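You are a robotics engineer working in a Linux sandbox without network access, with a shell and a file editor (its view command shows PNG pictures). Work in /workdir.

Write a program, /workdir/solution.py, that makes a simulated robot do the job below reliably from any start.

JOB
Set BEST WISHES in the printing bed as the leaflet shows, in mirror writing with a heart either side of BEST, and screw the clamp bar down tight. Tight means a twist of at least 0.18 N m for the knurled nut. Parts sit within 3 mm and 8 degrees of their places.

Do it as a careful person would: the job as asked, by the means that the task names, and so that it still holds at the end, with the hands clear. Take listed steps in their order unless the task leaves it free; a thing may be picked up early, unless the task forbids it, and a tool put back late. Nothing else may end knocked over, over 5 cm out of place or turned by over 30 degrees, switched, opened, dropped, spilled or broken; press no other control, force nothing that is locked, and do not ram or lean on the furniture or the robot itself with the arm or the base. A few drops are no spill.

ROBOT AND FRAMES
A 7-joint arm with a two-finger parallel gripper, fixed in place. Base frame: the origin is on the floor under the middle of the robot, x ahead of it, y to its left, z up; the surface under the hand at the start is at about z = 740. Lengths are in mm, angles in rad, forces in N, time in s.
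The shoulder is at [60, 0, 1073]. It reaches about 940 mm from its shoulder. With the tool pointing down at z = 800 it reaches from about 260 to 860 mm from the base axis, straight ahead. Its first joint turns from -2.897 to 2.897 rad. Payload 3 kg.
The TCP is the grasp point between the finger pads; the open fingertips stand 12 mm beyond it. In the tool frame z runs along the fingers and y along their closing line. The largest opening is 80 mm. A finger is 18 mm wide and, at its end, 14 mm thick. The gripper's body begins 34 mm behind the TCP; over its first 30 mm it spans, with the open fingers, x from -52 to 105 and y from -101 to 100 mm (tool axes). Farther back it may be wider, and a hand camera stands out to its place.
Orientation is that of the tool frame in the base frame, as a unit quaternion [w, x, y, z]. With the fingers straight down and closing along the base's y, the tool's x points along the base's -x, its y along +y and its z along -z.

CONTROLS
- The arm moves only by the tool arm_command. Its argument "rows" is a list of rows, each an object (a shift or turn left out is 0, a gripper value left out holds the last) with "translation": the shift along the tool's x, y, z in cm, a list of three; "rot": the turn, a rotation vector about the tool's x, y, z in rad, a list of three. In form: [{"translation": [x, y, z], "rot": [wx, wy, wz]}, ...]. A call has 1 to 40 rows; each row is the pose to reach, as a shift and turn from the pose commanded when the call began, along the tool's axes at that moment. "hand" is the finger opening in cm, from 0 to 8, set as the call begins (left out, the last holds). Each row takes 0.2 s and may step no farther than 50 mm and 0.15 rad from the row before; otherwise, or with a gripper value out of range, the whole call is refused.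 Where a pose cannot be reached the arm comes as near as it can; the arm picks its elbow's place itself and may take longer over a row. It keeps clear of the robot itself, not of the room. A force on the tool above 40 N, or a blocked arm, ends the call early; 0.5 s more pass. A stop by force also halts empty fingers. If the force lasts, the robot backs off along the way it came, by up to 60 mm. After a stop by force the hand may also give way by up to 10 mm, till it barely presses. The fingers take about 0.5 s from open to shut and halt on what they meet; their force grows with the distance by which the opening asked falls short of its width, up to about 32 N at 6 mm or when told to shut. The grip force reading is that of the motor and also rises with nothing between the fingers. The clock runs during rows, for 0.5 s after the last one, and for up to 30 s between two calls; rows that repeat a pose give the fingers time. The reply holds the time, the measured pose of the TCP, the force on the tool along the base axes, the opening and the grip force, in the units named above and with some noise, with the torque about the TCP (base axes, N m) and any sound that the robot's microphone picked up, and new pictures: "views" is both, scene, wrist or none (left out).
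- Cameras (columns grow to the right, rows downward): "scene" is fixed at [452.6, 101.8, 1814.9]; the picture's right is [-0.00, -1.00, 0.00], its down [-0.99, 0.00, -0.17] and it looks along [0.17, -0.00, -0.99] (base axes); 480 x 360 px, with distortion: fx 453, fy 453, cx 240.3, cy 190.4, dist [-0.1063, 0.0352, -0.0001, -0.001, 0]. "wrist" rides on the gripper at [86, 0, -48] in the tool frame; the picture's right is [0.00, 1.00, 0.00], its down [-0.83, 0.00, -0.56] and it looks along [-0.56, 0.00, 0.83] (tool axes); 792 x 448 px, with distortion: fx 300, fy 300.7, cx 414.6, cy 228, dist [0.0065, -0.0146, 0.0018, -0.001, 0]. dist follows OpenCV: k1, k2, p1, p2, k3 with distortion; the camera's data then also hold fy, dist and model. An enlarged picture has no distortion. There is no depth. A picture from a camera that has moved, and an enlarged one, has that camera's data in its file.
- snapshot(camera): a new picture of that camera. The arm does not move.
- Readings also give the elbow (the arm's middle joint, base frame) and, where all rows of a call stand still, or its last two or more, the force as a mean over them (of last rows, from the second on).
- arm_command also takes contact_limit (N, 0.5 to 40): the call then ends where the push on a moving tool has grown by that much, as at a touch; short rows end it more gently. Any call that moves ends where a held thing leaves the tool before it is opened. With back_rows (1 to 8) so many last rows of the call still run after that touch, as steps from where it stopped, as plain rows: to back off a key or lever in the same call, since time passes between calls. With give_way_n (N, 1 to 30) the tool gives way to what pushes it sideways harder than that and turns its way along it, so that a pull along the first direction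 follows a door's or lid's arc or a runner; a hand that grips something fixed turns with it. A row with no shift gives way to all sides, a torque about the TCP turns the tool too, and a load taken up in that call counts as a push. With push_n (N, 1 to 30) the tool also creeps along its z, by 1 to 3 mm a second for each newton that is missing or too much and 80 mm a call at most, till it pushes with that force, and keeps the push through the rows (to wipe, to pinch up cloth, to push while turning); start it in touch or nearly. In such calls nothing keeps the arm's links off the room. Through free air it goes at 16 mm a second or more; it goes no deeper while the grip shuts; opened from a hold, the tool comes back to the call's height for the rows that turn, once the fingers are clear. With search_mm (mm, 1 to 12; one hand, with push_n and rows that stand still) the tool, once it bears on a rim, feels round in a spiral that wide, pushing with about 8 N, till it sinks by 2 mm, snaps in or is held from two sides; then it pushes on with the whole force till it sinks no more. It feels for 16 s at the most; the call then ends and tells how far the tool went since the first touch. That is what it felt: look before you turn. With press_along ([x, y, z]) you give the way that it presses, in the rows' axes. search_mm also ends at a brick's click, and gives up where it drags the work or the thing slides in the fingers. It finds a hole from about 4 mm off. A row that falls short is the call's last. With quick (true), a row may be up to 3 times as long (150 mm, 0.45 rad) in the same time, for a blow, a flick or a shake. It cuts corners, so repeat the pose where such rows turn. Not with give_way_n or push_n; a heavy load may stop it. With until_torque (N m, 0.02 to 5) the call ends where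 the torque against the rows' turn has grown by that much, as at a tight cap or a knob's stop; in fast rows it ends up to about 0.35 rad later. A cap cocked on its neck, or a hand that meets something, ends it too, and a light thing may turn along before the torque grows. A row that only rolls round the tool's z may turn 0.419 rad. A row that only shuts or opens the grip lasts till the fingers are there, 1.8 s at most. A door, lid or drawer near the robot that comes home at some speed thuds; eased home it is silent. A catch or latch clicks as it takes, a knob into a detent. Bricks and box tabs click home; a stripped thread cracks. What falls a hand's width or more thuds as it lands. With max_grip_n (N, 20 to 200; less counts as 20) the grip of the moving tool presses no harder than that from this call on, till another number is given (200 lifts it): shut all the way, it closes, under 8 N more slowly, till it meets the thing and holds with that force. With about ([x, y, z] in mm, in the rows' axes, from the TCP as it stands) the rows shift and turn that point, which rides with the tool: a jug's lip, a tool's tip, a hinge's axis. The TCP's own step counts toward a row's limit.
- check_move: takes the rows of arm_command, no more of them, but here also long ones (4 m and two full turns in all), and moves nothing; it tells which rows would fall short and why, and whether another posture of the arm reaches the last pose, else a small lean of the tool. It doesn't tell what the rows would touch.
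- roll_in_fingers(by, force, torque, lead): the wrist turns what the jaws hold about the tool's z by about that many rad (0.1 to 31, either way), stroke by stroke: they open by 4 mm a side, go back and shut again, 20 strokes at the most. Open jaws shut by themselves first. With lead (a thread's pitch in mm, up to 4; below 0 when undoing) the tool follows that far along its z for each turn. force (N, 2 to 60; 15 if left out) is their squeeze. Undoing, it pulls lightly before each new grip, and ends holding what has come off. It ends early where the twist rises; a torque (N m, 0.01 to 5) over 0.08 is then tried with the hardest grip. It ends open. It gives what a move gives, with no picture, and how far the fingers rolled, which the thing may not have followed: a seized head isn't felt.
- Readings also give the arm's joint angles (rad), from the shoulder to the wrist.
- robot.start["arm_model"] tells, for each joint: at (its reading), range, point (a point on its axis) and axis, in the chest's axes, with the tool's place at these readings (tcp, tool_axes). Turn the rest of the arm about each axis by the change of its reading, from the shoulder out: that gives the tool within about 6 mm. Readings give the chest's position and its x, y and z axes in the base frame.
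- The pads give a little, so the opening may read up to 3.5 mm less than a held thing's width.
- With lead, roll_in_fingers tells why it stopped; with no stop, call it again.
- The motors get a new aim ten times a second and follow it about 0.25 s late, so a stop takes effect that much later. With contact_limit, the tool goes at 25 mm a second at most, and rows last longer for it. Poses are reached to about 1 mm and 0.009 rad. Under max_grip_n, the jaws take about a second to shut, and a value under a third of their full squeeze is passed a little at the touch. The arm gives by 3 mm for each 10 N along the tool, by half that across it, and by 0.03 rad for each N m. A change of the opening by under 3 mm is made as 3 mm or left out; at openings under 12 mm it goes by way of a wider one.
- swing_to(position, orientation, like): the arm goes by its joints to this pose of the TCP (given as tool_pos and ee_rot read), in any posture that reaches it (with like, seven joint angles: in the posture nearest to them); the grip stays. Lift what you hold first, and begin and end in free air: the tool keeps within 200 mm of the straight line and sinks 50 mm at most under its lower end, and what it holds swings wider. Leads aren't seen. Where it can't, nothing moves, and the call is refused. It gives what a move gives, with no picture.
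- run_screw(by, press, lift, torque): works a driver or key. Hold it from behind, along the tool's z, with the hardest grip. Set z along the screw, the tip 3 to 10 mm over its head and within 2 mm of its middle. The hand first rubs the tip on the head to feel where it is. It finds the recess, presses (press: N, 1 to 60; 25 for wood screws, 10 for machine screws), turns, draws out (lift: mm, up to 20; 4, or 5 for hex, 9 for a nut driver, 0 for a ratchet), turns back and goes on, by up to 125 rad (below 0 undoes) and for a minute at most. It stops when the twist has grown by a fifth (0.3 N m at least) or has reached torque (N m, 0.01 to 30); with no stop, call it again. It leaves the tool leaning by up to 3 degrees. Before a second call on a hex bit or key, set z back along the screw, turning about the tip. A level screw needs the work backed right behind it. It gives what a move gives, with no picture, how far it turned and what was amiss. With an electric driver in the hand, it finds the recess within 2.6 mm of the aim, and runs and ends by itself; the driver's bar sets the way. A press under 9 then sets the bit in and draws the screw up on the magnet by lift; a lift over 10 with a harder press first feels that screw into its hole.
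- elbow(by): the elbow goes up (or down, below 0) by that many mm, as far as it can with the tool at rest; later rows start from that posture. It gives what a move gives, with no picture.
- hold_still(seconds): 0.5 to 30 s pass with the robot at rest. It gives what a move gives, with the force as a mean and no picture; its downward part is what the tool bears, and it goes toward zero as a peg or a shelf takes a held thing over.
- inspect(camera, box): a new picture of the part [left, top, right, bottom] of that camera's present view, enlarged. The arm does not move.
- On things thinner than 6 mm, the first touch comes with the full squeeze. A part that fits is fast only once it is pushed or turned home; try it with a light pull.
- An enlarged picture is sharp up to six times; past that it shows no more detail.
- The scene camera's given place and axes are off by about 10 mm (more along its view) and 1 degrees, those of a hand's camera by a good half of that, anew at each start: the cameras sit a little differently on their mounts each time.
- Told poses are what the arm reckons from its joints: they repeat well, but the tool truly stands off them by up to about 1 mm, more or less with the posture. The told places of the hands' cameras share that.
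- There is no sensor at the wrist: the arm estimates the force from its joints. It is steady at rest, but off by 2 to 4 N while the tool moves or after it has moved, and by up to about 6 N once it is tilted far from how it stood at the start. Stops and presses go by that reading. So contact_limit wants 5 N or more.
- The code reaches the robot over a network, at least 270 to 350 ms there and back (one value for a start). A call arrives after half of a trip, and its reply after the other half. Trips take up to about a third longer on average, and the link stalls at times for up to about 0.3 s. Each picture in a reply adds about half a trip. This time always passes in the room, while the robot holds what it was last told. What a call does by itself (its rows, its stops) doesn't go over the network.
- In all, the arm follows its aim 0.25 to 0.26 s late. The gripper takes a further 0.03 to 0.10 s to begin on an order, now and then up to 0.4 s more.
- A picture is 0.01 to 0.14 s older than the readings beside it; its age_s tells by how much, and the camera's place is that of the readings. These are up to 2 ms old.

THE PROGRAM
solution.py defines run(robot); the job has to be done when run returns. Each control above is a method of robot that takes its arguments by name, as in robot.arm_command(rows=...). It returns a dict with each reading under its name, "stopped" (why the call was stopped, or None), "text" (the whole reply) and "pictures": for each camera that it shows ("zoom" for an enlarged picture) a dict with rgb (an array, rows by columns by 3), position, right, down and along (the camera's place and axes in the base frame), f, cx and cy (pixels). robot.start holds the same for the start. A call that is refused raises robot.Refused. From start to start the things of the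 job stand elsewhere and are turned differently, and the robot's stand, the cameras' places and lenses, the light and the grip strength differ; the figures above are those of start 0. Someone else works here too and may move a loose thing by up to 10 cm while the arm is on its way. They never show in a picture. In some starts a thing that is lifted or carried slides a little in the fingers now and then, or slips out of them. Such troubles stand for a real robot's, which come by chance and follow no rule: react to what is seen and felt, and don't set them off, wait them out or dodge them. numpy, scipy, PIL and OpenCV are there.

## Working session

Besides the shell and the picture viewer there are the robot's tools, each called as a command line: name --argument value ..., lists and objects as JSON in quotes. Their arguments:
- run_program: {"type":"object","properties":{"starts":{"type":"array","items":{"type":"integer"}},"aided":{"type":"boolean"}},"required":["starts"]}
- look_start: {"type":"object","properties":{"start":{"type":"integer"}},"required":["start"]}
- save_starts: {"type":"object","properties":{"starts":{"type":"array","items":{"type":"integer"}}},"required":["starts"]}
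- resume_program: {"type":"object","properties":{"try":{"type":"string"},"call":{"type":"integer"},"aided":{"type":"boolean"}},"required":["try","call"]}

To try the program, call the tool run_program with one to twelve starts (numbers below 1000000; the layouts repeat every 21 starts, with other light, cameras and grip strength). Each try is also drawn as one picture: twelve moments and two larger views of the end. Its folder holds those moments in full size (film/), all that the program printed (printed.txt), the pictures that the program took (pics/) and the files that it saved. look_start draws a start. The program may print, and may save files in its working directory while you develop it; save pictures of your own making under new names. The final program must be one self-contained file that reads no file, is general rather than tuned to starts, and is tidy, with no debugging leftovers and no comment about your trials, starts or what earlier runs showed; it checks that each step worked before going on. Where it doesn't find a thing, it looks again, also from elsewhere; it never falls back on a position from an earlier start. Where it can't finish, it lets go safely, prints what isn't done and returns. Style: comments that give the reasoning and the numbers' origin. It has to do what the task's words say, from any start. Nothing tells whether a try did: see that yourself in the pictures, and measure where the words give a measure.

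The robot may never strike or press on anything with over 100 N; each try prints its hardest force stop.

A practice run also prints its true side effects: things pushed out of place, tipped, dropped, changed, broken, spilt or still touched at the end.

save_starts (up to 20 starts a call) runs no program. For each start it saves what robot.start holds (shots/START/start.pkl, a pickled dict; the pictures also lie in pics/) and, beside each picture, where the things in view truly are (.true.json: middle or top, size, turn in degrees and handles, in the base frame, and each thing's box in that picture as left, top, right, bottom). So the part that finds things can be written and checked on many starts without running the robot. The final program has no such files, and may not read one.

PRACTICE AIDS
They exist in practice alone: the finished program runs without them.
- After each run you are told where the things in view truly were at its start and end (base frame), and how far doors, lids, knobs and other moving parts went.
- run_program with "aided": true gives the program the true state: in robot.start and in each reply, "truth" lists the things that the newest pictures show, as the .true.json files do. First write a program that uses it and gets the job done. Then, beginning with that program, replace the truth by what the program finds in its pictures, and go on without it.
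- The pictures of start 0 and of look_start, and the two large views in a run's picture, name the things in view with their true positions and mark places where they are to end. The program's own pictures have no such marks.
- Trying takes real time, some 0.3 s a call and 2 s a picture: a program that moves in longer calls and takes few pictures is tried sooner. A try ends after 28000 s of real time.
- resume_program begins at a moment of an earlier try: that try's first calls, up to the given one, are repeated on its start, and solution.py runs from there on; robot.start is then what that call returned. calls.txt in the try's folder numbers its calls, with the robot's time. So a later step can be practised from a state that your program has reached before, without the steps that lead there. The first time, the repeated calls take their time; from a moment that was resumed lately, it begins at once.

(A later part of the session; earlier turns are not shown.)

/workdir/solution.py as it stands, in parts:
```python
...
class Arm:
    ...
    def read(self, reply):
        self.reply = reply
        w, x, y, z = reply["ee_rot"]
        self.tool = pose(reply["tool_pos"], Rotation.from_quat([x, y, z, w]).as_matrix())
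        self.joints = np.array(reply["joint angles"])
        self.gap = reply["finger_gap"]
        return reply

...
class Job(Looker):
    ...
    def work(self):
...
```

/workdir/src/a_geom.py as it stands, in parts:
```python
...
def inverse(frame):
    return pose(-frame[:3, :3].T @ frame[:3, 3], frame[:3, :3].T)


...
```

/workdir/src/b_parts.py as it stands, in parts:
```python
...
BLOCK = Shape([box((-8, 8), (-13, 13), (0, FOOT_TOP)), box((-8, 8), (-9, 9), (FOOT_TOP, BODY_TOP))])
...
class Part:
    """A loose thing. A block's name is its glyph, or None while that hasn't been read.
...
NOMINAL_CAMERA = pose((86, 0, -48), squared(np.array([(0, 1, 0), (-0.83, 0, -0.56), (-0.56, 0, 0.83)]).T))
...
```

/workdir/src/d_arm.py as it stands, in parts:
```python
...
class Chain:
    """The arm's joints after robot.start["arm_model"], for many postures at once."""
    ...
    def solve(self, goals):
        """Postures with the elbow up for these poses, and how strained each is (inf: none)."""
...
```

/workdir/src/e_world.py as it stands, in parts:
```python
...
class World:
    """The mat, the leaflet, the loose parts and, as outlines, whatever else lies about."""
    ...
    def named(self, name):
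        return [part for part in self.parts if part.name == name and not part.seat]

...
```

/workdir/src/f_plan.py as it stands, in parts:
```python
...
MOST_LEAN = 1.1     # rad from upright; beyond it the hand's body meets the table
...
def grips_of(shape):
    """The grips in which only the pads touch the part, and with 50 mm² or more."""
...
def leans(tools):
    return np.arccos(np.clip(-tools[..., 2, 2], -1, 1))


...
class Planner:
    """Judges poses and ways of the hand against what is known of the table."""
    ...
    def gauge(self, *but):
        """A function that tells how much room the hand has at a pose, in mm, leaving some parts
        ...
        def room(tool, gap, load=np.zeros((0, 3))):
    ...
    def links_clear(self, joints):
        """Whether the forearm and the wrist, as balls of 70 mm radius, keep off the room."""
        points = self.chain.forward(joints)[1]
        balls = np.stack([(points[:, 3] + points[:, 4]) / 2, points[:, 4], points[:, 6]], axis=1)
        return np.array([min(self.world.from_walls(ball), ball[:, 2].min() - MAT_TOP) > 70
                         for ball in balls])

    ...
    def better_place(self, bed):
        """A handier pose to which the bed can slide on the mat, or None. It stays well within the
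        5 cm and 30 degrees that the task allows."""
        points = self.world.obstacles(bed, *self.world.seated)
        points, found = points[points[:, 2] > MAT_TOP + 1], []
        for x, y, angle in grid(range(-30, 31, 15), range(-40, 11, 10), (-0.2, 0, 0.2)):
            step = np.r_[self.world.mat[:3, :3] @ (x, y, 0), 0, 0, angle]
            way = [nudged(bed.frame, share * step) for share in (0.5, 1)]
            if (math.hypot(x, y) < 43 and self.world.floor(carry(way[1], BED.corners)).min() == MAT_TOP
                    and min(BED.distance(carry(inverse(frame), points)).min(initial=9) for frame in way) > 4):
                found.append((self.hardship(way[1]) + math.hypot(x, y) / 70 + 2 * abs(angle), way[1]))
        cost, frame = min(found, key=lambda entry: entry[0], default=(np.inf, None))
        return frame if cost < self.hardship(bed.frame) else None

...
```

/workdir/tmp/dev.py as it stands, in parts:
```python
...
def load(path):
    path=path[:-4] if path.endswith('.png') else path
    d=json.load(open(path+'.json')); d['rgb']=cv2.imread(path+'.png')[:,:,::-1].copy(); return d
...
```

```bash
        """Whether the picture shows the right part right down in its seat, the right way round."""
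        view = view.but(self.world.covers(part))
        home = self.bed.frame @ seat.nearest(inverse(self.bed.frame) @ part.frame)
        score, seen = judge([view], part.shape, fit([view], part.shape, home, 1.5, loose((1, 1, 0.5), 0.02)), 0.3)
        good = score > 0.3 and seen.name in (seat.name, None) and self.is_home(seen.frame, seat)
        note("   home %s %.2f" % (seen.name, score), (inverse(home) @ seen.frame)[:3, 3], np.array(getattr(seen, "dbg", [0] * 4))[1:4] * 100, "" if good else "NOT HOME") if not good or not part.seat else None  #DEV
        return good

    def check_seats(self):
        """Looks whether all that was seated still is; what shows amiss twice is forgotten."""
        view = self.locate_bed()
        amiss = [part for part in self.world.seated if not self.shows_home(view, part, part.seat)]
        if amiss:
            view = self.look(carry(self.bed.frame, BED.corners), 250, self.ahead + 1.2, 0.2, 0.25)
            self.follow_bed(view, self.bed.frame, 3)
            amiss = [part for part in amiss if not self.shows_home(view, part, part.seat)]
            self.world.parts = [part for part in self.world.parts if part not in amiss]
        return not amiss

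    # --- choosing what to do next ---

    def goals(self, seat):
        lift = Z * (NUT_ON - NUT_HOME) * (seat.name == "nut")
        return [Target(shifted(self.bed.frame @ frame, lift), 0, None) for frame in seat.frames]

    def advance(self, seats):
        """Makes one move toward filling one of the seats."""
        world, planner = self.world, self.planner
        for seat in seats if seats[0].name == "nut" else ():
            for nut in world.named("nut"):
                x, y, z = (inverse(self.bed.frame @ seat.frames[0]) @ nut.frame)[:3, 3]
                if math.hypot(x, y) < 4 and -4 < z < STUD_TOP - NUT_HOME + 2:
                    return self.grip_on_stud(nut, seat)     # a pull on it could lift the bed
        self.make_room()
        wanted = [(seat, part) for seat in seats for part in world.named(seat.name)]
        wanted += [(seat, part) for seat in seats if seat.name in GLYPHS and not world.named(seat.name)
                   for part in world.named(None)]
        for seat, part in wanted:
            move = planner.first_move(part, part.frame, self.goals(seat))
            if move:
                return self.move(part, *move, seat)
        # A part that is needed later may be in the way. The spare blocks have to stay put.
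        later = [part for seat in itertools.chain(*self.open_steps()) for part in world.named(seat.name)]
        middles = [part.middle for _, part in wanted] + [self.goals(seat)[0].frame[:3, 3] for seat in seats]
        for part in set(later) if wanted else ():
            if any(0 < math.dist(part.middle, middle) < 45 + part.shape.radius for middle in middles):
                for move in planner.moves(part, part.frame, grips_of(part.shape), planner.stops(part, True)):
                    return self.move(part, *move, None)
        raise Setback(f"no {' or '.join(seat.name for seat in seats)} can be {'reached' if wanted else 'found'}")

    def make_room(self):
        """Slides the bed a little if it lies too far off or too near the leaflet, by a grip across
        the rails of its near row, which the bar would cover."""
        bed, planner = self.bed, self.planner
        if (planner.hardship(bed.frame) < 0.75 or any(part.shape is BAR for part in self.world.seated)
                or self.dragged is not None and apart(self.dragged, bed.frame)[0] < 15):
            return
        goal = planner.better_place(bed)
        grips = [Grip(upright((0, -ROW, PLATE + 13.5), angle) @ pose(axes=DOWN), 38.9, 47.9, 0, False) for angle in (0, math.pi)]
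        for grip, _ in planner.moves(bed, bed.frame, grips, [] if goal is None else [Target(goal, 0, goal)]):
            note("drag", (inverse(bed.frame) @ goal)[:3, 3])  #DEV
            self.travel(above(bed.frame @ grip.hold), grip.opening)
            if not self.follow_bed(self.picture(bed.corners), bed.frame, 3):
                raise Setback("the bed has moved")
            self.clasp(bed.frame @ grip.hold, grip)
            self.go(between(self.arm.aim, goal @ inverse(bed.frame) @ self.arm.aim, 4, 0.02), contact_limit=25)
            self.world.shift(bed, self.arm.tool @ inverse(grip.hold))
            self.let_go(grip.opening)
            self.locate_bed()
            self.dragged = bed.frame
            return

    # --- taking and setting down ---

    def lower(self, goal, slow=6.0):
        """Comes down to a pose, the last mm slowly, till it touches. Gives how far short it ends."""
        near = above(goal, min(slow, self.arm.aim[2, 3] - goal[2, 3]))
        self.go(between(self.arm.aim, near) + between(near, goal, 2), contact_limit=TOUCH)
        return self.arm.tool[2, 3] - goal[2, 3]

    def clasp(self, tool, grip):
        """Comes down round a thing from above it, and shuts the fingers on it."""
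        self.go(between(self.arm.aim, above(tool, HOVER - 4)))
        if self.lower(tool) > 2.5:
            raise Setback("the fingers met something on their way down")
        self.go([self.arm.aim], 0)
        note("   clasp", self.arm.gap, difference(self.arm.tool, tool)[:3])  #DEV
        if not -3.6 < self.arm.gap - grip.width < 1.5:      # the pads give by up to 3.5 mm
            raise Setback(f"the fingers shut to {self.arm.gap} mm, not {grip.width}")

    def let_go(self, gap):
        self.load = None
        self.go([self.arm.aim], gap)
        self.go(between(self.arm.aim, above(self.arm.aim), 14))

    def glance_round(self, view, place):
        """Takes note of what has come to stand near a place since the survey."""
        self.notice(view, [spot for spot in self.world.unexplained(view.aimed(place, 75, 0.7))
                           if math.dist(spot, place) < 70])

    def confirm(self, part, grip):
        """From right above a part, fits and reads it afresh; tells whether the grip is still good."""
        self.travel(above(part.frame @ grip.hold), grip.opening)
        view = self.picture(np.vstack([part.corners, around(part.middle, 45)]))
        alone = view.but(self.world.covers(part))
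        guesses = [nudged(part.frame, (0, 0, 0, 0, 0, mm / part.shape.radius)) for mm in range(-5, 6)]
        frame = search(alone, part.shape, guesses[5:6] if part.shape is NUT else guesses, 8, 0.7, -Z)[0][1]
        score, seen = judge([alone], part.shape, self.world.refit([alone], part.shape, frame, 2), 0.1)
        note("   hover %s %.2f" % (seen.name, score), seen.middle - part.middle, "%.1f deg" % np.degrees(apart(seen.frame, part.frame)[1]), np.array(getattr(seen, "dbg", [0] * 4))[1:4] * 100)  #DEV
        if score < SEEN:
            raise Setback(f"the {part.name or 'block'} isn't where it was")
        if part.shape is NUT:       # its turn doesn't show, and doesn't matter
            seen.frame = seen.frame @ upright((0, 0, 0), turn_vector(inverse(seen.frame) @ part.frame)[2])
        same = seen.name in (part.name, None) and apart(seen.frame, part.frame)[1] < 0.4
        part.name, part.frame = seen.name or part.name, seen.frame
        self.glance_round(view, part.middle)
        efforts = self.planner.efforts(self.planner.gauge(part), [part.frame @ grip.hold], [grip.opening], least=1)
        return same and np.isfinite(efforts[0])

    def move(self, part, grip, target, seat):
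        """Takes a part to its seat, or to a stop on the mat."""
        note("move", part.name, part.middle, "w%d" % grip.width, grip.hold[:3, 3], "lean %.0f>%.0f" % tuple(np.degrees(leans(np.array([part.frame, target.frame]) @ grip.hold))), "seat" if target.rest is None else "stop", "t=%.0f" % self.arm.reply["clock"])  #DEV
        if not self.confirm(part, grip):
            return
        if target.rest is None and part.name != seat.name:
            raise Setback("a block can't be read")
        self.clasp(part.frame @ grip.hold, grip)
        # The pads square and centre the part; along them, it is where the hand's error left it.
        error = inverse(part.frame @ grip.hold) @ self.arm.tool
        hold = grip.hold @ pose(error[:3, 3] * (1, 0, 1), turn(Y * turn_vector(error)[1]))
        self.load, self.grip = part, grip._replace(hold=hold)
        if self.go(between(self.arm.aim, above(self.arm.aim), 7)):
            raise Setback(f"the {part.name} can't be lifted")
        if target.rest is None:
            self.set_in(seat, inverse(self.bed.frame) @ target.frame)
        else:
            self.set_aside(target)

    def study_load(self, view):
        """Fits the part in the fingers. It can have slid only along the pads and turned only about
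        their closing line; such a pose has to show clearly better than the one it was taken in."""
        part, tool = self.load, self.arm.tool
        about = (0.005, 0.02, 0.005)
        frame = fit([view], part.shape, part.frame, 1.5, loose((0.5, 0.3, 0.5), about, tool[:3, :3]))
        score = support([view], part.shape, frame) + 0.05
        for x, z, swing in grid((-4, 0, 4), (0, 4, 8), (-5, 0, 5)):
            slid = tool @ pose((x, 0, z), turn(Y * swing / part.shape.radius)) @ inverse(self.grip.hold)
            slid = fit([view], part.shape, slid, 3, loose((4, 0.3, 4), (0.005, 0.2, 0.005), tool[:3, :3]))
            other = support([view], part.shape, slid)
            if other > score:
                frame, score = slid, other
        step = difference(frame, part.frame)  #DEV
        note("   load %.2f" % support([view], part.shape, frame), step[:3] @ tool[:3, :3], np.degrees(step[3:] @ tool[:3, :3]), self.arm.gap)  #DEV
        if score > 0.35:
            part.frame, self.grip = frame, self.grip._replace(hold=inverse(frame) @ tool)

    def can_reach(self, frame):
        room, tool = self.planner.gauge(self.load), frame @ self.grip.hold
        return np.isfinite(self.planner.efforts(room, [tool], [self.grip.opening], least=0)[0])

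    def set_aside(self, target=None):
        """Sets the load down on the mat: at the target if that can still be, else wherever it can."""
        part, planner = self.load, self.planner
        for _ in range(3):
            if target is None:
                targets = planner.stops(part, True) + [stop._replace(cost=stop.cost + 3) for stop in planner.stops(part, False)]
                target = next(planner.moves(part, None, [self.grip], targets), (None, None))[1]
            if target is None:
                break
            self.travel(above(target.frame @ self.grip.hold))
            view = self.picture(np.vstack([part.corners, around(target.frame[:3, 3], 50)]))
            self.study_load(view)
            self.glance_round(view, target.frame[:3, 3])
            near = carry(inverse(target.rest), self.world.obstacles(part))
            if self.can_reach(target.frame) and part.solid.distance(near[near[:, 2] ** 2 > 0]).min() > -1:
                self.lower(shifted(target.frame @ self.grip.hold, -0.3 * Z), 10)
                self.let_go(self.grip.opening)
                part.frame = target.rest
                return
            target = None
        raise Setback(f"there is no place to set the {part.name} down")

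    def set_in(self, seat, place):
        """Brings the load over its place in the bed, sees both in one picture, and lowers it."""
        part, bed = self.load, self.bed
        # How far above its place it first meets the rails or the studs, and how far short it may end.
        entry, slack = {"bar": (STUD_TOP - SPACER_TOP, 2), "nut": (2, 1.2)}.get(seat.name, (10, 2))
        for _ in range(5):
            self.travel(above(bed.frame @ place @ self.grip.hold))
            view = self.picture(np.vstack([part.corners, bed.corners]))
            self.study_load(view)
            if not self.follow_bed(view, bed.frame, 3):
                self.locate_bed()
                continue
            if not self.can_reach(bed.frame @ place):
                break
            goal = bed.frame @ place @ self.grip.hold
            self.go(between(self.arm.aim, above(goal, HOVER - 4)))
            if self.lower(above(goal, entry + 3), 4) < 2:
                # The joints stick a little; the miss stays the same on the rest of the way down.
                miss = difference(above(goal, entry + 3), self.arm.tool)
                short = self.lower(shifted(goal, miss[:3] * (1, 1, 0) - 0.8 * Z), entry + 3) - 0.8
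                note("   lowered miss", miss[:3], "short %.1f" % short, (inverse(bed.frame @ place) @ part.frame)[:3, 3], self.arm.reply["force"])  #DEV
                if short < slack:
                    return self.screw(part, seat) if part.shape is NUT else self.release(part, seat)
            self.go(between(self.arm.aim, above(goal), 10))
        raise Setback(f"the {part.name} won't go into its place")

    def release(self, part, seat, gap=None):
        """Lets go of a part in its seat, and looks whether it is home."""
        self.let_go(gap or self.grip.opening)
        view = self.picture(np.vstack([part.corners, self.bed.corners]))
        if not (self.follow_bed(view, self.bed.frame, 3) and self.shows_home(view, part, seat)):
            if not self.shows_home(self.locate_bed(), part, seat):
                raise Setback(f"the {part.name} isn't home")
        part.seat, part.frame = seat, self.bed.frame @ seat.nearest(inverse(self.bed.frame) @ part.frame)

    def grip_on_stud(self, nut, seat):
        """Takes hold of a nut that already sits on its stud, and screws it down."""
        x, y, _ = (self.bed.frame @ seat.frames[0])[:3, 3]
        nut.frame = upright((x, y, nut.frame[2, 3]), 0)
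        grips = [grip for grip in grips_of(NUT) if grip.final]
        for grip, _ in self.planner.moves(nut, nut.frame, grips, [Target(nut.frame, 0, None)]):
            self.confirm(nut, grip)
            self.clasp(upright(nut.frame[:3, 3], 0) @ grip.hold, grip)
            return self.screw(nut, seat)
        raise Setback("the nut on its stud can't be reached")

    def screw(self, nut, seat):
        """Runs the nut down its M6 thread (1 mm a turn) till the twist is reached."""
        self.load, floor = None, self.bed.frame[2, 3] + NUT_HOME + 14.5 - 3
        while self.arm.tool[2, 3] > floor:
            height = self.arm.tool[2, 3]
            reply = self.arm.restart(self.robot.roll_in_fingers(by=31, force=15, torque=TWIST, lead=1.0))
            note("   roll", reply.get("fingers rolled"), reply["tool_pos"], reply["moment"], reply["stopped"])  #DEV
            if "twist" in (reply["stopped"] or ""):
                nut.frame = self.bed.frame @ seat.frames[0]
                return self.release(nut, seat, self.arm.gap)
            if self.arm.tool[2, 3] > height - 0.5:
                break
        raise Setback("the nut doesn't draw tight")

    def free_hand(self):
        """After a setback: sets down what is held, or opens the fingers a little, and rises."""
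        arm = self.arm
        if self.load:
            try:
                self.go(between(arm.aim, above(arm.aim, 20), 10))
                return self.set_aside()
            except Setback:
                pass
        if self.load:       # no good place: it is set down on whatever is below
            self.lower(shifted(arm.aim, Z * (MAT_TOP - self.load.corners[:, 2].min())), 20)
        if arm.tool[2, 3] < MAT_TOP + 110:
            self.let_go(min(arm.gap + 6, WIDE) if arm.reply["gripper_force"] > 5 and arm.gap > 3 else None)


def run(robot):
    job = Job(robot)
    try:
        job.work()
    finally:
        try:
            job.free_hand()
        except (Setback, robot.Refused) as setback:
            print(f"The hand couldn't be freed: {setback}")
    left = [seat.name for step in job.open_steps() for seat in step]
    print(f"Not done: {', '.join(left)}" if left else "The type is set and the clamp bar is screwed down.")
EOF
python - <<'EOF'
p='/workdir/src/e_world.py'; s=open(p).read()
s=s.replace('''def find_mat(views):
    """The largest green patch within reach: its frame and sides, or None."""
    cells = level_grid(np.arange(-300, 1200, 5), np.arange(-1100, 1100, 5), MAT_TOP)
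    patches = blobs(colour_map(views, cells, green), 3)
    return rectangle(cells[patches[0]]) if patches and patches[0].sum() > 800 else None
''','''def find_mat(views, step=5):
    """The largest green patch within reach, on a grid of that step: its frame and sides, or None."""
    cells = level_grid(np.arange(-300, 1200, step), np.arange(-1100, 1100, step), MAT_TOP)
    patches = blobs(colour_map(views, cells, green), 15 // step)
    return rectangle(cells[patches[0]]) if patches and patches[0].sum() * step ** 2 > 150 ** 2 else None
''')
s=s.replace('''    return np.array(list(itertools.product(*axes)), float)''','''XX''')
s=s.replace('''    def floor(self, points''','''    def small_ones(self):
        """The middles of the blocks and nuts."""
        return [part.middle for part in self.parts if part.shape in (BLOCK, NUT)]

    def floor(self, points''')
open(p,'w').write(s)
p='/workdir/src/a_geom.py'; s=open(p).read()
s=s.replace('''    return np.array(list(itertools.product(*axes)), float)''','''    """All combinations of the values, a row each."""
    return np.stack(np.meshgrid(*axes, indexing="ij"), axis=-1).reshape(-1, len(axes)).astype(float)''')
open(p,'w').write(s)
p='/workdir/src/d_arm.py'; s=open(p).read()
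a=s.index("class Dropped(Setback)"); b=s.index("class Chain:")
s=s[:a]+s[b:]
a=s.index("\n    def swing(self")
s=s[:a]
open(p,'w').write(s)
EOF
for f in b_parts c_view d_arm e_world; do head -c2 src/$f.py | od -c | head -1; done
cat > tmp/rec.py <<'EOF'


np.set_printoptions(precision=1, suppress=True, linewidth=200)
_LOG = []
def note(*a):
    _LOG.append(" ".join(map(str, a)))
_run = run
def run(robot):
    import pickle, time, traceback, builtins
    calls = []
    def strip(r):
        r = dict(r); r["pictures"] = {k: {a: b for a, b in p.items() if a != "rgb"} for k, p in (r.get("pictures") or {}).items()}
        return r
    class Rec:
        Refused = robot.Refused
        start = robot.start
        def __getattr__(self, name):
            def call(**kw):
                try:
                    r = getattr(robot, name)(**kw)
                except robot.Refused as e:
                    calls.append((name, kw, str(e))); raise
                calls.append((name, kw, strip(r))); return r
            return call
    def both(*a):
        note("##", "call", len(calls), *a); builtins.print(*a)
    globals()["print"] = both
    t = time.process_time()
    try:
        _run(Rec())
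    except Exception:
        both(traceback.format_exc())
    both("cpu %.0f calls %d" % (time.process_time() - t, len(calls)))
    pickle.dump((strip(robot.start), calls), open("replies.pkl", "wb"))
    open("log.txt", "w").write("\n".join(_LOG) + "\n")
EOF
cat > build.sh <<'EOF'
#!/bin/bash
# ./build.sh      -> final solution.py (no #DEV lines);  ./build.sh dev -> with notes + recorder
cd /workdir
python - "$1" <<'PY'
import glob,sys
parts=[open(f).read().strip('\n') for f in sorted(glob.glob('src/*.py'))]
s='\n\n\n'.join(parts)+'\n'
if sys.argv[1]=='dev': s+=open('tmp/rec.py').read()
else: s=''.join(l for l in s.splitlines(True) if '#DEV' not in l)
open('solution.py','w').write(s); compile(s,'solution.py','exec')
PY
EOF
chmod +x build.sh; ./build.sh dev; cd tmp; sed -i 's/if not p.seated/if not p.seat/; s/p.seated=True/p.seat=1/' p2.py; cat >> dev.py <<'EOF'
def note(*a): print(*a)
EOF
sed -i "s/^    hand=P.hand(40)/    hs=P.hardship(bed.frame); bp=P.better_place(bed) if hs>.75 else None; print('hard',hs,None if bp is None else (inverse(bed.frame)@bp)[:2]); bed.frame=bed.frame if bp is None else bp; hand=P.hand(40)/" p2.py; timeout 500 python p2.py 4 5 10 12 20 8 | sed 's/ e / /g; s/ e / /g; s/ e / /g'
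```

```text
0000000   #    
0000000   #    
0000000   #    
0000000   #    
hard 0.9051693 [[ 1.   -0.   -0.   -1.96]
 [-0.    1.    0.   -9.81]]
== 4 walls 12 strain [0. 0. 0. 0. 0. 0.]
   B:(w18 37>37) heart:(w18 7>7) W:(w18 22>56) I:(w18 30>29) bar:(w11 1>0) 7s
hard inf [[  1.     0.     0.    -0.26]
 [  0.     1.     0.   -30.  ]]
== 5 walls 43 strain [0.09 0.09 0.13 0.13 0.   0.  ]
   T:(w16 15>14) heart:(w16 22>22) I:FAIL H:(w18 15>15) E:(w18 7>7) nut:(w26 7>7) 8s
hard 0.20050755 None
== 10 walls 10 strain [ inf 0.   0.73 0.    inf 0.64]
   heart:(w18 7>7) B:(w18 22>22) heart:(w18 7>7) W:(w18 30>22) bar:(w11 1>0) nut:(w26 22>22) 5s
hard inf [[  1.    -0.    -0.   -29.42]
 [ -0.     1.     0.   -30.57]]
== 12 walls 13 strain [0.53 0.11 0.11 0.   0.55 0.  ]
   heart:(w18 7>7) W:(w18 22>56) I:(w18 30>29) H:(w16 15>15) E:(w18 7>7) 7s
hard 0.3389991 None
== 20 walls 9 strain [0.77 0.   0.49 0.   0.91 0.4 ]
   H:FAIL E:(w18 7>7) S:(w16 0>0) bar:(w11 0>0) nut:(w26 15>15) 6s
hard 3.168643286315408e-05 None
== 8 walls 20 strain [0.34 0.   0.03 0.   0.47 0.  ]
   T:(w18 7>7) I:(w18 22>22) E:(w18 7>7) S:(w18 0>0)(w18 22>56) bar:(w11 4>0) 7s
```

```bash
cd /workdir/tmp && cat > p4.py <<'EOF'
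from dev import *
worlds=pickle.load(open('worlds.pkl','rb'))
for n,nm in ((5,'I'),(20,None)):
    st=pickle.load(open(f'../shots/{n}/start.pkl','rb')); ch=Chain(st)
    mat,parts,cloth,ms=worlds[n]; W=World(mat); W.parts=[Part(*p) for p in parts]; W.cloth=cloth
    P=Planner(ch,W,NOMINAL_CAMERA@ms); p=W.named(nm)[0]
    print(n,p.middle,sorted((round(np.linalg.norm(o.middle-p.middle)),str(o.name)) for o in W.parts)[:4]); print((inverse(mat)@p.frame)[:3])
    G=grips_of(BLOCK); room=P.gauge(p); T=np.array([p.frame@g.hold for g in G]); ok=leans(T)<MOST_LEAN
    G=[g for g,o in zip(G,ok) if o]; T=T[ok]
    R=np.array([room(t,g.opening) for t,g in zip(T,G)]); Q,S=ch.solve(T); L=P.links_clear(Q)
    for w in(18,16,26,32):
        k=np.array([g.width==w for g in G]); 
        print(' w',w,k.sum(),'room>2',(k&(R>2)).sum(),'ik',(k&np.isfinite(S)).sum(),'both',(k&(R>2)&np.isfinite(S)).sum(),'links',(k&(R>2)&np.isfinite(S)&L).sum())
        i=np.nonzero(k&np.isfinite(S))[0]; i=i[np.argsort(-R[i])][:4]
        for j in i: print('     room %.1f strain %.2f lean %.0f'%(R[j],S[j],np.degrees(leans(T[j]))),L[j],G[j].hold[:3,3],G[j].hold[:3,2],'cam z %.0f'%(T[j][:3,:3]@(86,0,-48))[2])
EOF
python p4.py
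```

```text
5 [449.34 785.   763.  ] [(0, 'I'), (36, 'N'), (104, 'E'), (141, 'B')]
[[  -0.98   -0.17   -0.   -286.92]
 [   0.17   -0.98    0.    117.26]
 [  -0.     -0.      1.     -1.05]]
 w 18 484 room>2 352 ik 0 both 0 links 0
 w 16 680 room>2 0 ik 150 both 0 links 0
     room 1.2 strain 0.45 lean 53 True [ 0.   13.54 26.85] [ 0.   -0.79 -0.61] cam z 97
     room 1.2 strain 0.43 lean 53 True [ 0.   15.98 23.68] [ 0.   -0.79 -0.61] cam z 97
     room 1.2 strain 0.40 lean 45 True [ 0.   15.56 25.74] [ 0.   -0.71 -0.71] cam z 95
     room 1.2 strain 0.95 lean 30 True [ 0.   13.93 29.62] [ 0.   -0.5  -0.87] cam z 85
 w 26 502 room>2 38 ik 0 both 0 links 0
 w 32 0 room>2 0 ik 0 both 0 links 0
20 [ 846.01 -123.32  747.97] [(0, 'None'), (104, 'S'), (163, 'nut'), (167, 'O')]
[[ -0.    -1.    -0.02 229.2 ]
 [  0.    -0.02   1.   193.69]
 [ -1.    -0.     0.     0.21]]
 w 18 264 room>2 0 ik 58 both 0 links 0
     room -2.7 strain 0.34 lean 30 False [-7.03  0.   26.68] [0.87 0.   0.5 ] cam z 85
     room -3.8 strain 0.01 lean 22 False [-6.3   0.   27.55] [0.92 0.   0.38] cam z 11
     room -3.8 strain 0.33 lean 22 False [-6.3   0.   27.55] [0.92 0.   0.38] cam z 77
     room -4.5 strain 0.00 lean 15 False [-5.45  0.   28.32] [0.97 0.   0.26] cam z 24
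 w 16 0 room>2 0 ik 0 both 0 links 0
 w 26 550 room>2 0 ik 264 both 0 links 0
     room -0.1 strain 0.23 lean 37 True [-7.99  0.    3.91] [0.79 0.   0.61] cam z 90
     room -0.3 strain 0.20 lean 45 True [-7.78  0.    2.88] [0.71 0.   0.71] cam z 95
     room -0.5 strain 0.00 lean 15 False [-6.76  0.    3.19] [0.97 0.   0.26] cam z 24
     room -0.5 strain 0.28 lean 15 False [-6.76  0.    3.19] [0.97 0.   0.26] cam z 69
 w 32 340 room>2 1 ik 77 both 0 links 0
     room -0.6 strain 0.80 lean 15 False [-6.76  1.81 16.  ] [ 0.97 -0.26  0.  ] cam z 69
     room -0.7 strain 0.88 lean 8 False [-5.9   8.85 16.  ] [ 0.99 -0.13  0.  ] cam z 59
     room -2.5 strain 0.80 lean 30 False [-7.09  8.71 16.  ] [ 0.87 -0.5   0.  ] cam z 85
     room -2.7 strain 0.84 lean 30 False [-7.03 -5.18 16.  ] [ 0.87 -0.5   0.  ] cam z 85
```

```bash
cd /workdir && sed -i 's|math.hypot(x, y) / 70|math.hypot(x, y) / 50|' src/f_plan.py && ./build.sh dev
```

```text
(no output)
```

run_program --starts '[1]'

```text
start 1: the program ran to its end; ended at 2277 s after 1011 calls; force stops 0; side effects: none; picture: runs/013_start1/film.png
truly, at the start (base frame, mm): printing bed middle [701.0, 47.0, 763.0], turned -89.0 degrees; heart block middle [690.0, -132.0, 764.0], turned -121.0 degrees; letter b block middle [644.0, 309.0, 764.0], turned -90.0 degrees; letter e block middle [725.0, 282.0, 764.0], turned 70.0 degrees; letter s block middle [511.0, -166.0, 764.0], turned 72.0 degrees; letter t block middle [765.0, -252.0, 764.0], turned -171.0 degrees; heart block middle [666.0, 236.0, 764.0], turned -171.0 degrees; letter w block middle [568.0, -232.0, 764.0], turned 136.0 degrees; letter i block middle [625.0, 416.0, 764.0], turned 159.0 degrees; letter s block middle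 [744.0, -107.0, 764.0], turned 23.0 degrees; letter h block middle [664.0, -202.0, 764.0], turned 24.0 degrees; letter e block middle [785.0, 187.0, 764.0], turned -164.0 degrees; letter s block middle [585.0, 125.0, 764.0], turned -47.0 degrees; clamp bar middle [498.0, 209.0, 756.0], turned 85.0 degrees; knurled nut middle [677.0, 405.0, 755.0], turned -148.0 degrees; knurled nut middle [808.0, -190.0, 755.0], turned -63.0 degrees
truly, at the end (base frame, mm): printing bed middle [701.0, 47.0, 763.0], turned -89.0 degrees; heart block middle [793.0, -40.0, 760.0], turned -36.0 degrees; letter b block middle [734.0, 18.0, 772.0], turned -89.0 degrees; letter e block middle [733.0, 38.0, 772.0], turned -90.0 degrees; letter s block middle [734.0, 57.0, 772.0], turned -89.0 degrees; letter t block middle [733.0, 76.0, 772.0], turned -90.0 degrees; heart block middle [733.0, -1.0, 772.0], turned -89.0 degrees; letter w block middle [568.0, -232.0, 764.0], turned 136.0 degrees; letter i block middle [625.0, 416.0, 764.0], turned 159.0 degrees; letter s block middle [744.0, -107.0, 764.0], turned 23.0 degrees; letter h block middle [664.0, -202.0, 764.0], turned 24.0 degrees; letter e block middle [785.0, 187.0, 764.0], turned -164.0 degrees; letter s block middle [585.0, 125.0, 764.0], turned -47.0 degrees; clamp bar middle [498.0, 209.0, 756.0], turned 85.0 degrees; knurled nut middle [677.0, 405.0, 755.0], turned -148.0 degrees; knurled nut middle [808.0, -190.0, 755.0], turned -63.0 degrees
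Setback: the heart isn't home
Setback: the heart has left the fingers
Setback: no heart can be reached
Setback: no heart can be reached
Setback: no heart can be found
Setback: no heart can be reached
Setback: no heart can be reached
Setback: no heart can be found
Setback: no heart can be reached
Setback: no heart can be reached
Setback: no heart can be found
Setback: no heart can be reached
Setback: no heart can be reached
Setback: no heart can be reached
Setback: no heart can be reached
Setback: no heart can be reached
Not done: heart, W, I, S, H, E, S, bar, nut, nut
cpu 276 calls 1011
```

```bash
cd /workdir && head -90 runs/013_start1/log.txt | cut -c1-260
```

```text
   elbow 0.35 -> 0.35 None
calibrated [0.7 0.6 0.8 0.7 0.7] [700.4  46.9 747.5] [-2.5 -1.   9.8  8.5 -6.   3.4]
mat [660.8  56.2 748. ] -0.9963455200195452 [852.4624633789062, 333.16705322265625]
   elbow 0.47 -> 0.46 None
   elbow 0.66 -> 0.66 None
   elbow 0.39 -> 0.39 None
   elbow -0.31 -> -0.31 None
bar 0.61 [497.6 208.6 755.9] [0. 0. 1.]
   elbow 0.41 -> 0.41 None
  examine [ 694.5 -124.1  763. ] 1 ['heart']
  examine [834.7 269.  763. ] 1 []
   lying 0.30 None
   lying 0.43 (None, array([855.1, 266.4, 748.8]), array([ 0.3,  0.7, -0.6]))
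   lying 0.25 ('heart', array([855.1, 266.4, 748.8]), array([ 0.3,  0.7, -0.6]))
found bed(700,47) bar(498,209) W(567,-233) H(664,-203) S(510,-167) R(635,-131) B(643,309) S(585,125) heart(666,235) I(625,415) nut(676,404) E(724,281) N(783,306) E(784,186) S(743,-108) T(765,-253) O(704,-193) nut(808,-191) heart(689,-131) heart(855,266) strang
move heart [666.  235.2 763. ] w18 [ 0.   0.  28.5] lean 0>0 seat t=120
   hover heart 0.66 [-0.3 -0.  -0. ] 0.1 deg [0.6 8.2 8.8]
   clasp 17.3 [-0.1  0.2 -0. ]
   load 0.67 [-9.2 -0.   5. ] [  0.1 -46.6  -0.1] 17.3
   bed 0.61 [ 0.4  0.1 -0.3] -0.0 deg 
   lowered miss [-0.1  0.4 -0.3] short -0.9 [-0.6 -0.2 -0.9] [0.2, 0.6, 2.6]
   bed 0.70 [-0.6 -0.1 -0. ] 0.0 deg 
   home I -0.25 [-0.1  0.1  0. ] [13.7 20.7  0. ] NOT HOME
   bed 0.75 [ 0.4  0.3 -0.1] -0.0 deg 
   home I -0.17 [ 0.7 -0.8 -0. ] [11.3 15.1  0. ] NOT HOME
## call 73 Setback: the heart isn't home
   bed 0.75 [-0.2 -0.1  0. ] 0.0 deg 
   elbow -0.41 -> -0.25 None
   elbow -0.63 -> -0.63 None
   elbow -0.53 -> -0.53 None
   elbow -0.34 -> -0.34 None
bar 0.62 [497.3 208.3 755.9] [0. 0. 1.]
  examine [221.4 155.2 763. ] 0 []
  examine [682.2  64.9 763. ] 0 []
   elbow -0.37 -> -0.37 None
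  examine [221.8  10.7 763. ] 0 []
   detour True
  examine [ 177.8 -301.6  763. ] 0 []
  examine [ 222.4 -281.8  763. ] 0 []
  examine [ 222.  -311.8  763. ] 0 []
  examine [724.4 103.5 763. ] 0 []
   elbow 0.35 -> 0.35 None
  examine [737.1 -26.1 763. ] 0 []
found bed(700,47) bar(497,208) I(200,-168) W(567,-233) H(664,-203) S(510,-167) R(635,-132) heart(689,-133) S(584,125) nut(808,-191) I(625,415) E(725,280) nut(676,404) N(783,306) E(784,186) B(643,309) S(743,-107) O(704,-193) T(764,-253) strangers []
move heart [ 688.8 -132.8  763. ] w18 [ 0.   0.  28.5] lean 0>0 seat t=292
   hover heart 0.64 [ 0.4  1.7 -0. ] 1.0 deg [0.6 7.6 7.7]
   clasp 17.3 [0.6 0.2 0.2]
   stop stopped in row 7: the held thing left the tool; the commanded pose is now the measured one [0.9, -0.7, 1.4]
## call 136 Setback: the heart has left the fingers
   elbow 0.31 -> 0.31 None
   bed 0.74 [ 0.1 -0.  -0. ] 0.0 deg 
   elbow 0.42 -> 0.42 None
   elbow -0.55 -> -0.55 None
   elbow -0.43 -> -0.43 None
bar 0.62 [497.4 208.7 755.9] [0. 0. 1.]
  examine [224.4 357.  763. ] 0 []
   elbow 0.47 -> 0.47 None
  examine [224.7 392.7 763. ] 0 []
   elbow 0.51 -> 0.51 None
  examine [192.7 379.2 763. ] 0 []
   elbow 0.51 -> 0.51 None
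  examine [653.9 311.8 763. ] 1 ['B']
  examine [223.  191.4 763. ] 0 []
  examine [194.  186.5 763. ] 0 []
  examine [198.5  65.1 763. ] 0 []
   elbow -0.31 -> -0.31 None
  examine [ 198.2 -104.5  763. ] 0 []
   elbow -1.27 -> -0.31 None
  examine [220.5 -79.2 763. ] 1 []
   lying 0.40 ('heart', array([203.4, -71.5, 759.1]), array([-0.8, -0. , -0.5]))
   elbow -0.33 -> -0.33 None
  examine [686.6  58.4 763. ] 0 []
  examine [ 221.2 -275.1  763. ] 0 []
  examine [787.2 -52.9 763. ] 2 []
   lying 0.56 ('heart', array([793. , -40.2, 759.6]), array([-0. ,  1. , -0.2]))
  examine [726.8 -13.  763. ] 2 []
   lying 0.56 ('heart', array([733. ,  -6.2, 772.5]), array([-0.7,  0. ,  0.7]))
  examine [723.1  22.3 763. ] 0 []
found bed(700,47) bar(497,209) I(624,415) nut(675,404) S(510,-167) W(567,-233) R(635,-131) H(664,-203) S(743,-108) nut(807,-191) S(585,125) E(725,281) N(783,306) E(784,186) T(765,-253) O(704,-193) B(643,309) heart(203,-71) heart(793,-40) heart(733,-6) stranger
move heart [733.   -6.2 772.5] w18 [-7.   0.  33.6] lean 17>30 seat t=486
   hover heart 0.85 [ 0.1 -0.4 -0.2] 2.3 deg [ 0.5 15.2 20.1]
   clasp 17.1 [ 0.2 -0.2  0.3]
   elbow 0.63 -> 0.41 None
   load 0.69 [-0.5 -0.  -0.4] [ 0.  -1.2  0.1] 17.1
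   bed 0.54 [-1.1 -0.6  0.2] 0.1 deg 
   lowered miss [-0.4  0.2 -0.3] short 1.5 [0.1 0.2 1.5] [-1.3, 0.8, 6.5]
   bed 0.59 [ 0.1 -0.2 -0. ] -0.0 deg 
   home heart 0.69 [-0.3 -0.4  0.3] [ 0.5 11.9 15.3] 
move B [642.9 309.1 763. ] w18 [ 0.   0.  28.5] lean 0>0 seat t=514
   hover B 0.71 [0.2 0.8 0. ] 0.2 deg [1.3 4.6 2.6]
```

View /workdir/runs/013_start1/film.png

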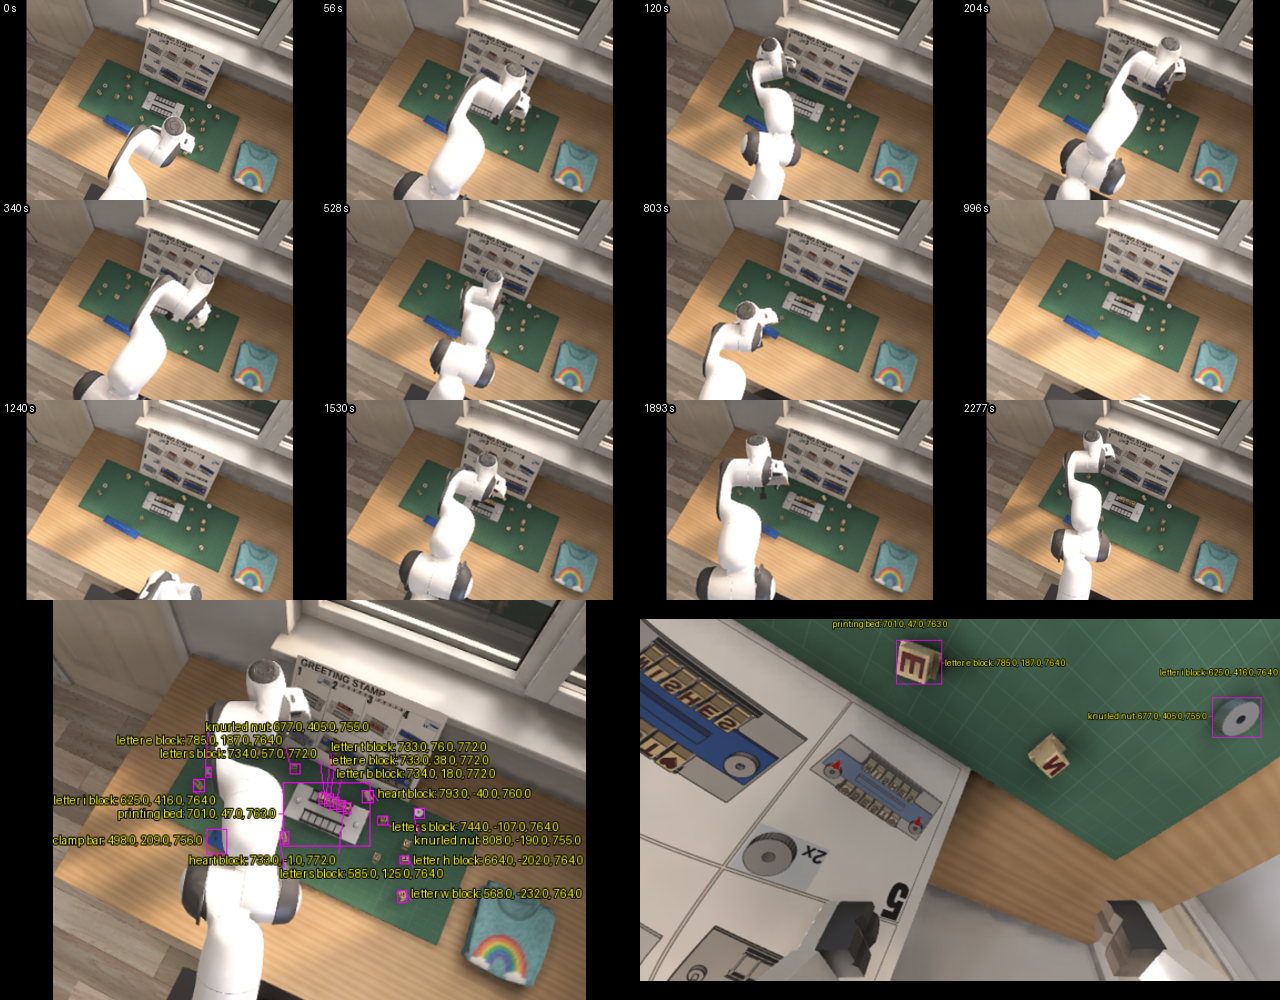

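```bash
cd /workdir/tmp && cat > rep.py <<'EOF'
# offline replay of a dev try with the solution.py of that try; hook(job,call) lets me stop at a call
import pickle,sys,os,json,glob,time
import numpy as np, cv2
class Stop(BaseException): pass
def replay(folder,upto,quiet=True):
    """returns (namespace, job, last view) just when call number upto+1 would be made"""
    d=glob.glob(f'/workdir/runs/{folder}')[0]; start,calls=pickle.load(open(d+'/replies.pkl','rb'))
    def fill(r,n):
        for k,p in r['pictures'].items(): p['rgb']=cv2.imread(f'{d}/pics/{n:03d}_{k}.png')[:,:,::-1].copy()
        return r
    class R:
        class Refused(Exception): pass
        n=0
        def __getattr__(s,name):
            def call(**kw):
                if s.n>=upto: raise Stop
                nm,k,r=calls[s.n]; s.n+=1
                assert nm==name,(s.n,nm,name)
                if isinstance(r,str): raise s.Refused(r)
                return fill(r,s.n)
            return call
    r=R(); r.start=fill(start,0)
    ns={}; exec(open(d+'/solution.py').read(),ns); job=ns['Job'](r)
    if not quiet: ns['note']=print
    try: job.work()
    except Stop: pass
    return ns,job
def calls(folder): return pickle.load(open(glob.glob(f'/workdir/runs/{folder}')[0]+'/replies.pkl','rb'))[1]
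EOF
python - <<'EOF'
from rep import *
C=calls('013_start1')
for i in list(range(55,74))+list(range(128,138)):
    n,k,r=C[i]; print(i+1,n,len(k.get('rows',[])),{a:b for a,b in k.items() if a!='rows'},r.get('clock'),r.get('tool_pos'),r.get('finger_gap'),r.get('gripper_force'),r['stopped'])
EOF
cd ..; cat tmp/mont.py | head -20; ls runs/013_start1/pics | sed -n '50,64p' | grep png
```

```text
56 arm_command 8 {'hand': 2.7} 126.0 [666.4, 235.1, 818.2] 27.1 0.1 None
57 inspect 0 {'camera': 'wrist', 'box': [232, 126, 664, 370]} None None None None None
58 arm_command 1 {} 127.5 [665.5, 234.9, 814.4] 27.1 0.0 None
59 arm_command 4 {'contact_limit': 7} 130.2 [665.6, 235.1, 776.5] 27.1 0.0 None
60 arm_command 1 {'hand': 0.0} 131.3 [665.6, 235.3, 776.5] 17.3 38.2 None
61 arm_command 6 {} 133.3 [665.4, 235.4, 818.1] 17.3 37.3 None
62 arm_command 22 {} 138.6 [702.7, 104.2, 823.1] 17.3 38.0 None
63 arm_command 18 {} 142.9 [733.4, -1.6, 826.3] 17.3 38.6 None
64 inspect 0 {'camera': 'wrist', 'box': [0, 0, 762, 431]} None None None None None
65 arm_command 7 {} 145.8 [733.9, -19.3, 824.0] 17.3 38.2 None
66 arm_command 3 {'contact_limit': 7} 147.9 [733.8, -20.5, 798.4] 17.3 38.1 None
67 arm_command 8 {'contact_limit': 7} 150.3 [733.6, -19.6, 784.2] 17.3 37.6 None
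68 arm_command 1 {'hand': 2.7} 151.5 [733.5, -19.6, 784.1] 27.3 0.0 None
69 arm_command 4 {} 153.1 [733.4, -19.7, 826.1] 27.3 0.1 None
70 inspect 0 {'camera': 'wrist', 'box': [0, 43, 714, 448]} None None None None None
71 elbow 0 {'by': 200} 154.9 [733.2, -19.7, 825.9] 27.3 0.1 None
72 arm_command 22 {'hand': 8.0} 160.6 [700.1, 51.2, 982.1] 79.9 0.0 None
73 inspect 0 {'camera': 'wrist', 'box': [230, 29, 599, 238]} None None None None None
74 arm_command 1 {'hand': 8.0} 162.2 [700.4, 49.8, 982.5] 79.9 0.0 None
129 arm_command 12 {'hand': 2.7} 296.6 [689.1, -133.3, 818.5] 26.7 0.1 None
130 inspect 0 {'camera': 'wrist', 'box': [164, 97, 665, 380]} None None None None None
131 arm_command 1 {} 298.1 [689.8, -130.6, 814.2] 26.7 0.0 None
132 arm_command 5 {'contact_limit': 7} 301.0 [689.8, -130.9, 776.6] 26.7 0.1 None
133 arm_command 1 {'hand': 0.0} 302.2 [689.8, -130.9, 776.7] 17.3 37.9 None
134 arm_command 6 {} 304.2 [689.5, -131.1, 818.4] 17.3 37.9 None
135 elbow 0 {'by': 200} 305.5 [689.5, -130.8, 818.5] 17.3 38.6 None
136 arm_command 7 {} 307.4 [732.9, -2.6, 826.3] 0.0 29.8 stopped in row 7: the held thing left the tool; the commanded pose is now the measured one
137 arm_command 1 {} 308.4 [732.8, -2.7, 826.1] 0.0 29.6 None
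138 arm_command 4 {} 310.0 [732.2, -2.3, 868.1] 0.0 29.9 None
import sys,cv2,numpy as np
# usage: mont.py cols scale files...
cols=int(sys.argv[1]); sc=float(sys.argv[2]); ims=[]
for f in sys.argv[3:]:
    im=cv2.imread(f); im=cv2.resize(im,(int(792*sc),int(448*sc)),interpolation=cv2.INTER_AREA)
    cv2.putText(im,f.split('/')[-1][:-4],(4,14),0,0.5,(0,255,255),1); ims.append(im)
while len(ims)%cols: ims.append(ims[0]*0)
cv2.imwrite('tmp/a.png',np.vstack([np.hstack(ims[i:i+cols]) for i in range(0,len(ims),cols)]))
067_zoom.png
070_zoom.png
073_zoom.png
082_zoom.png
089_zoom.png
093_zoom.png
095_zoom.png
097_zoom.png
```

```bash
cd /workdir && ls runs/013_start1/pics | grep png | head -36 | tr '\n' ' '; cd tmp; python - <<'EOF'
from rep import *
C=calls('013_start1')
print([i+1 for i,c in enumerate(C[:110]) if c[2]['pictures']]); print(C[56][2].keys(), C[56][2]['text'][:300]); print(C[70][2]['text'][-400:])
EOF
head -12 ../runs/013_start1/calls.txt
```

```text
000_scene.png 000_wrist.png 002_zoom.png 005_zoom.png 007_zoom.png 010_zoom.png 013_zoom.png 017_zoom.png 021_zoom.png 024_zoom.png 028_zoom.png 031_zoom.png 034_zoom.png 037_zoom.png 039_zoom.png 042_zoom.png 044_zoom.png 047_zoom.png 049_zoom.png 052_zoom.png 055_zoom.png 059_zoom.png 061_zoom.png 064_zoom.png 067_zoom.png 070_zoom.png 073_zoom.png 082_zoom.png 089_zoom.png 093_zoom.png 095_zoom.png 097_zoom.png 1000_zoom.png 1002_zoom.png 1005_zoom.png 1008_zoom.png [2, 4, 6, 8, 10, 13, 16, 19, 22, 24, 27, 29, 31, 33, 35, 37, 39, 41, 43, 46, 48, 50, 52, 54, 57, 64, 70, 73, 75, 77, 79, 81, 84, 87, 90, 93, 95, 97, 99, 101, 103, 105, 108]
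dict_keys(['stopped', 'text', '1.82 times; it has an f, cx and cy of its own', 'pictures']) 1.82 times; it has an f, cx and cy of its own
s: [733.2, -19.7, 825.9]
ee_rot: [-0.282, 0.647, 0.652, 0.278]
force: [0.4, 0.3, -0.5]
moment: [0.08, 0.14, -0.12]
finger_gap: 27.3
gripper_force: 0.1
joint angles: [-0.07, 0.857, -0.188, 1.494, 0.998, 1.267, 0.801]
elbow: [350.0, -36.0, 1218.9]
out of reach, approached as far as the arm can: row 1
chest position: [-0.1, -0.1, 1073.0]
chest axes: [[1.0, 0.0, 0.0], [0.0, 1.0, 0.0], [0.0, 0.0, 1.0]]
1 2.5 s arm_command
2 2.8 s inspect
3 7.0 s arm_command
4 7.2 s inspect
5 11.3 s arm_command
6 11.6 s inspect
7 15.7 s arm_command
8 16.0 s inspect
9 21.0 s arm_command
10 21.3 s inspect
11 22.6 s elbow
12 27.0 s arm_command
```

```bash
cd /workdir/tmp && python - <<'EOF'
s=open('rep.py').read()
s=s.replace("""    def fill(r,n):
        for k,p in r['pictures'].items(): p['rgb']=cv2.imread(f'{d}/pics/{n:03d}_{k}.png')[:,:,::-1].copy()
""","""    F=files(folder)
    def fill(r,n):
        for k,p in r['pictures'].items(): p['rgb']=cv2.imread(F[n] if n else f'{d}/pics/000_{k}.png')[:,:,::-1].copy()
""")
s+='''def files(folder):
    d=glob.glob(f'/workdir/runs/{folder}')[0]
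    fs=sorted((f for f in glob.glob(d+'/pics/*.png') if '/000_' not in f),key=lambda f:int(os.path.basename(f).split('_')[0]))
    return dict(zip([i+1 for i,c in enumerate(calls(folder)) if not isinstance(c[2],str) and c[2]['pictures']],fs))
def show(folder,ns,cols=2,sc=.8):
    F=files(folder); ims=[]
    for n in ns:
        im=cv2.resize(cv2.imread(F[n]),None,fx=sc,fy=sc,interpolation=cv2.INTER_AREA); cv2.putText(im,str(n),(4,16),0,.6,(0,255,255),2); ims.append(im)
    h=max(i.shape[0] for i in ims); w=max(i.shape[1] for i in ims)
    ims=[cv2.copyMakeBorder(i,0,h-i.shape[0],0,w-i.shape[1],0) for i in ims]
    while len(ims)%cols: ims.append(ims[0]*0)
    cv2.imwrite('/workdir/tmp/a.png',np.vstack([np.hstack(ims[i:i+cols]) for i in range(0,len(ims),cols)]))
if __name__=='__main__': show(sys.argv[1],list(map(int,sys.argv[4:])),int(sys.argv[2]),float(sys.argv[3]))
'''
open('rep.py','w').write(s)
EOF
python rep.py 013_start1 2 .8 57 64 70 48 50 52
```

```text
(no output)
```

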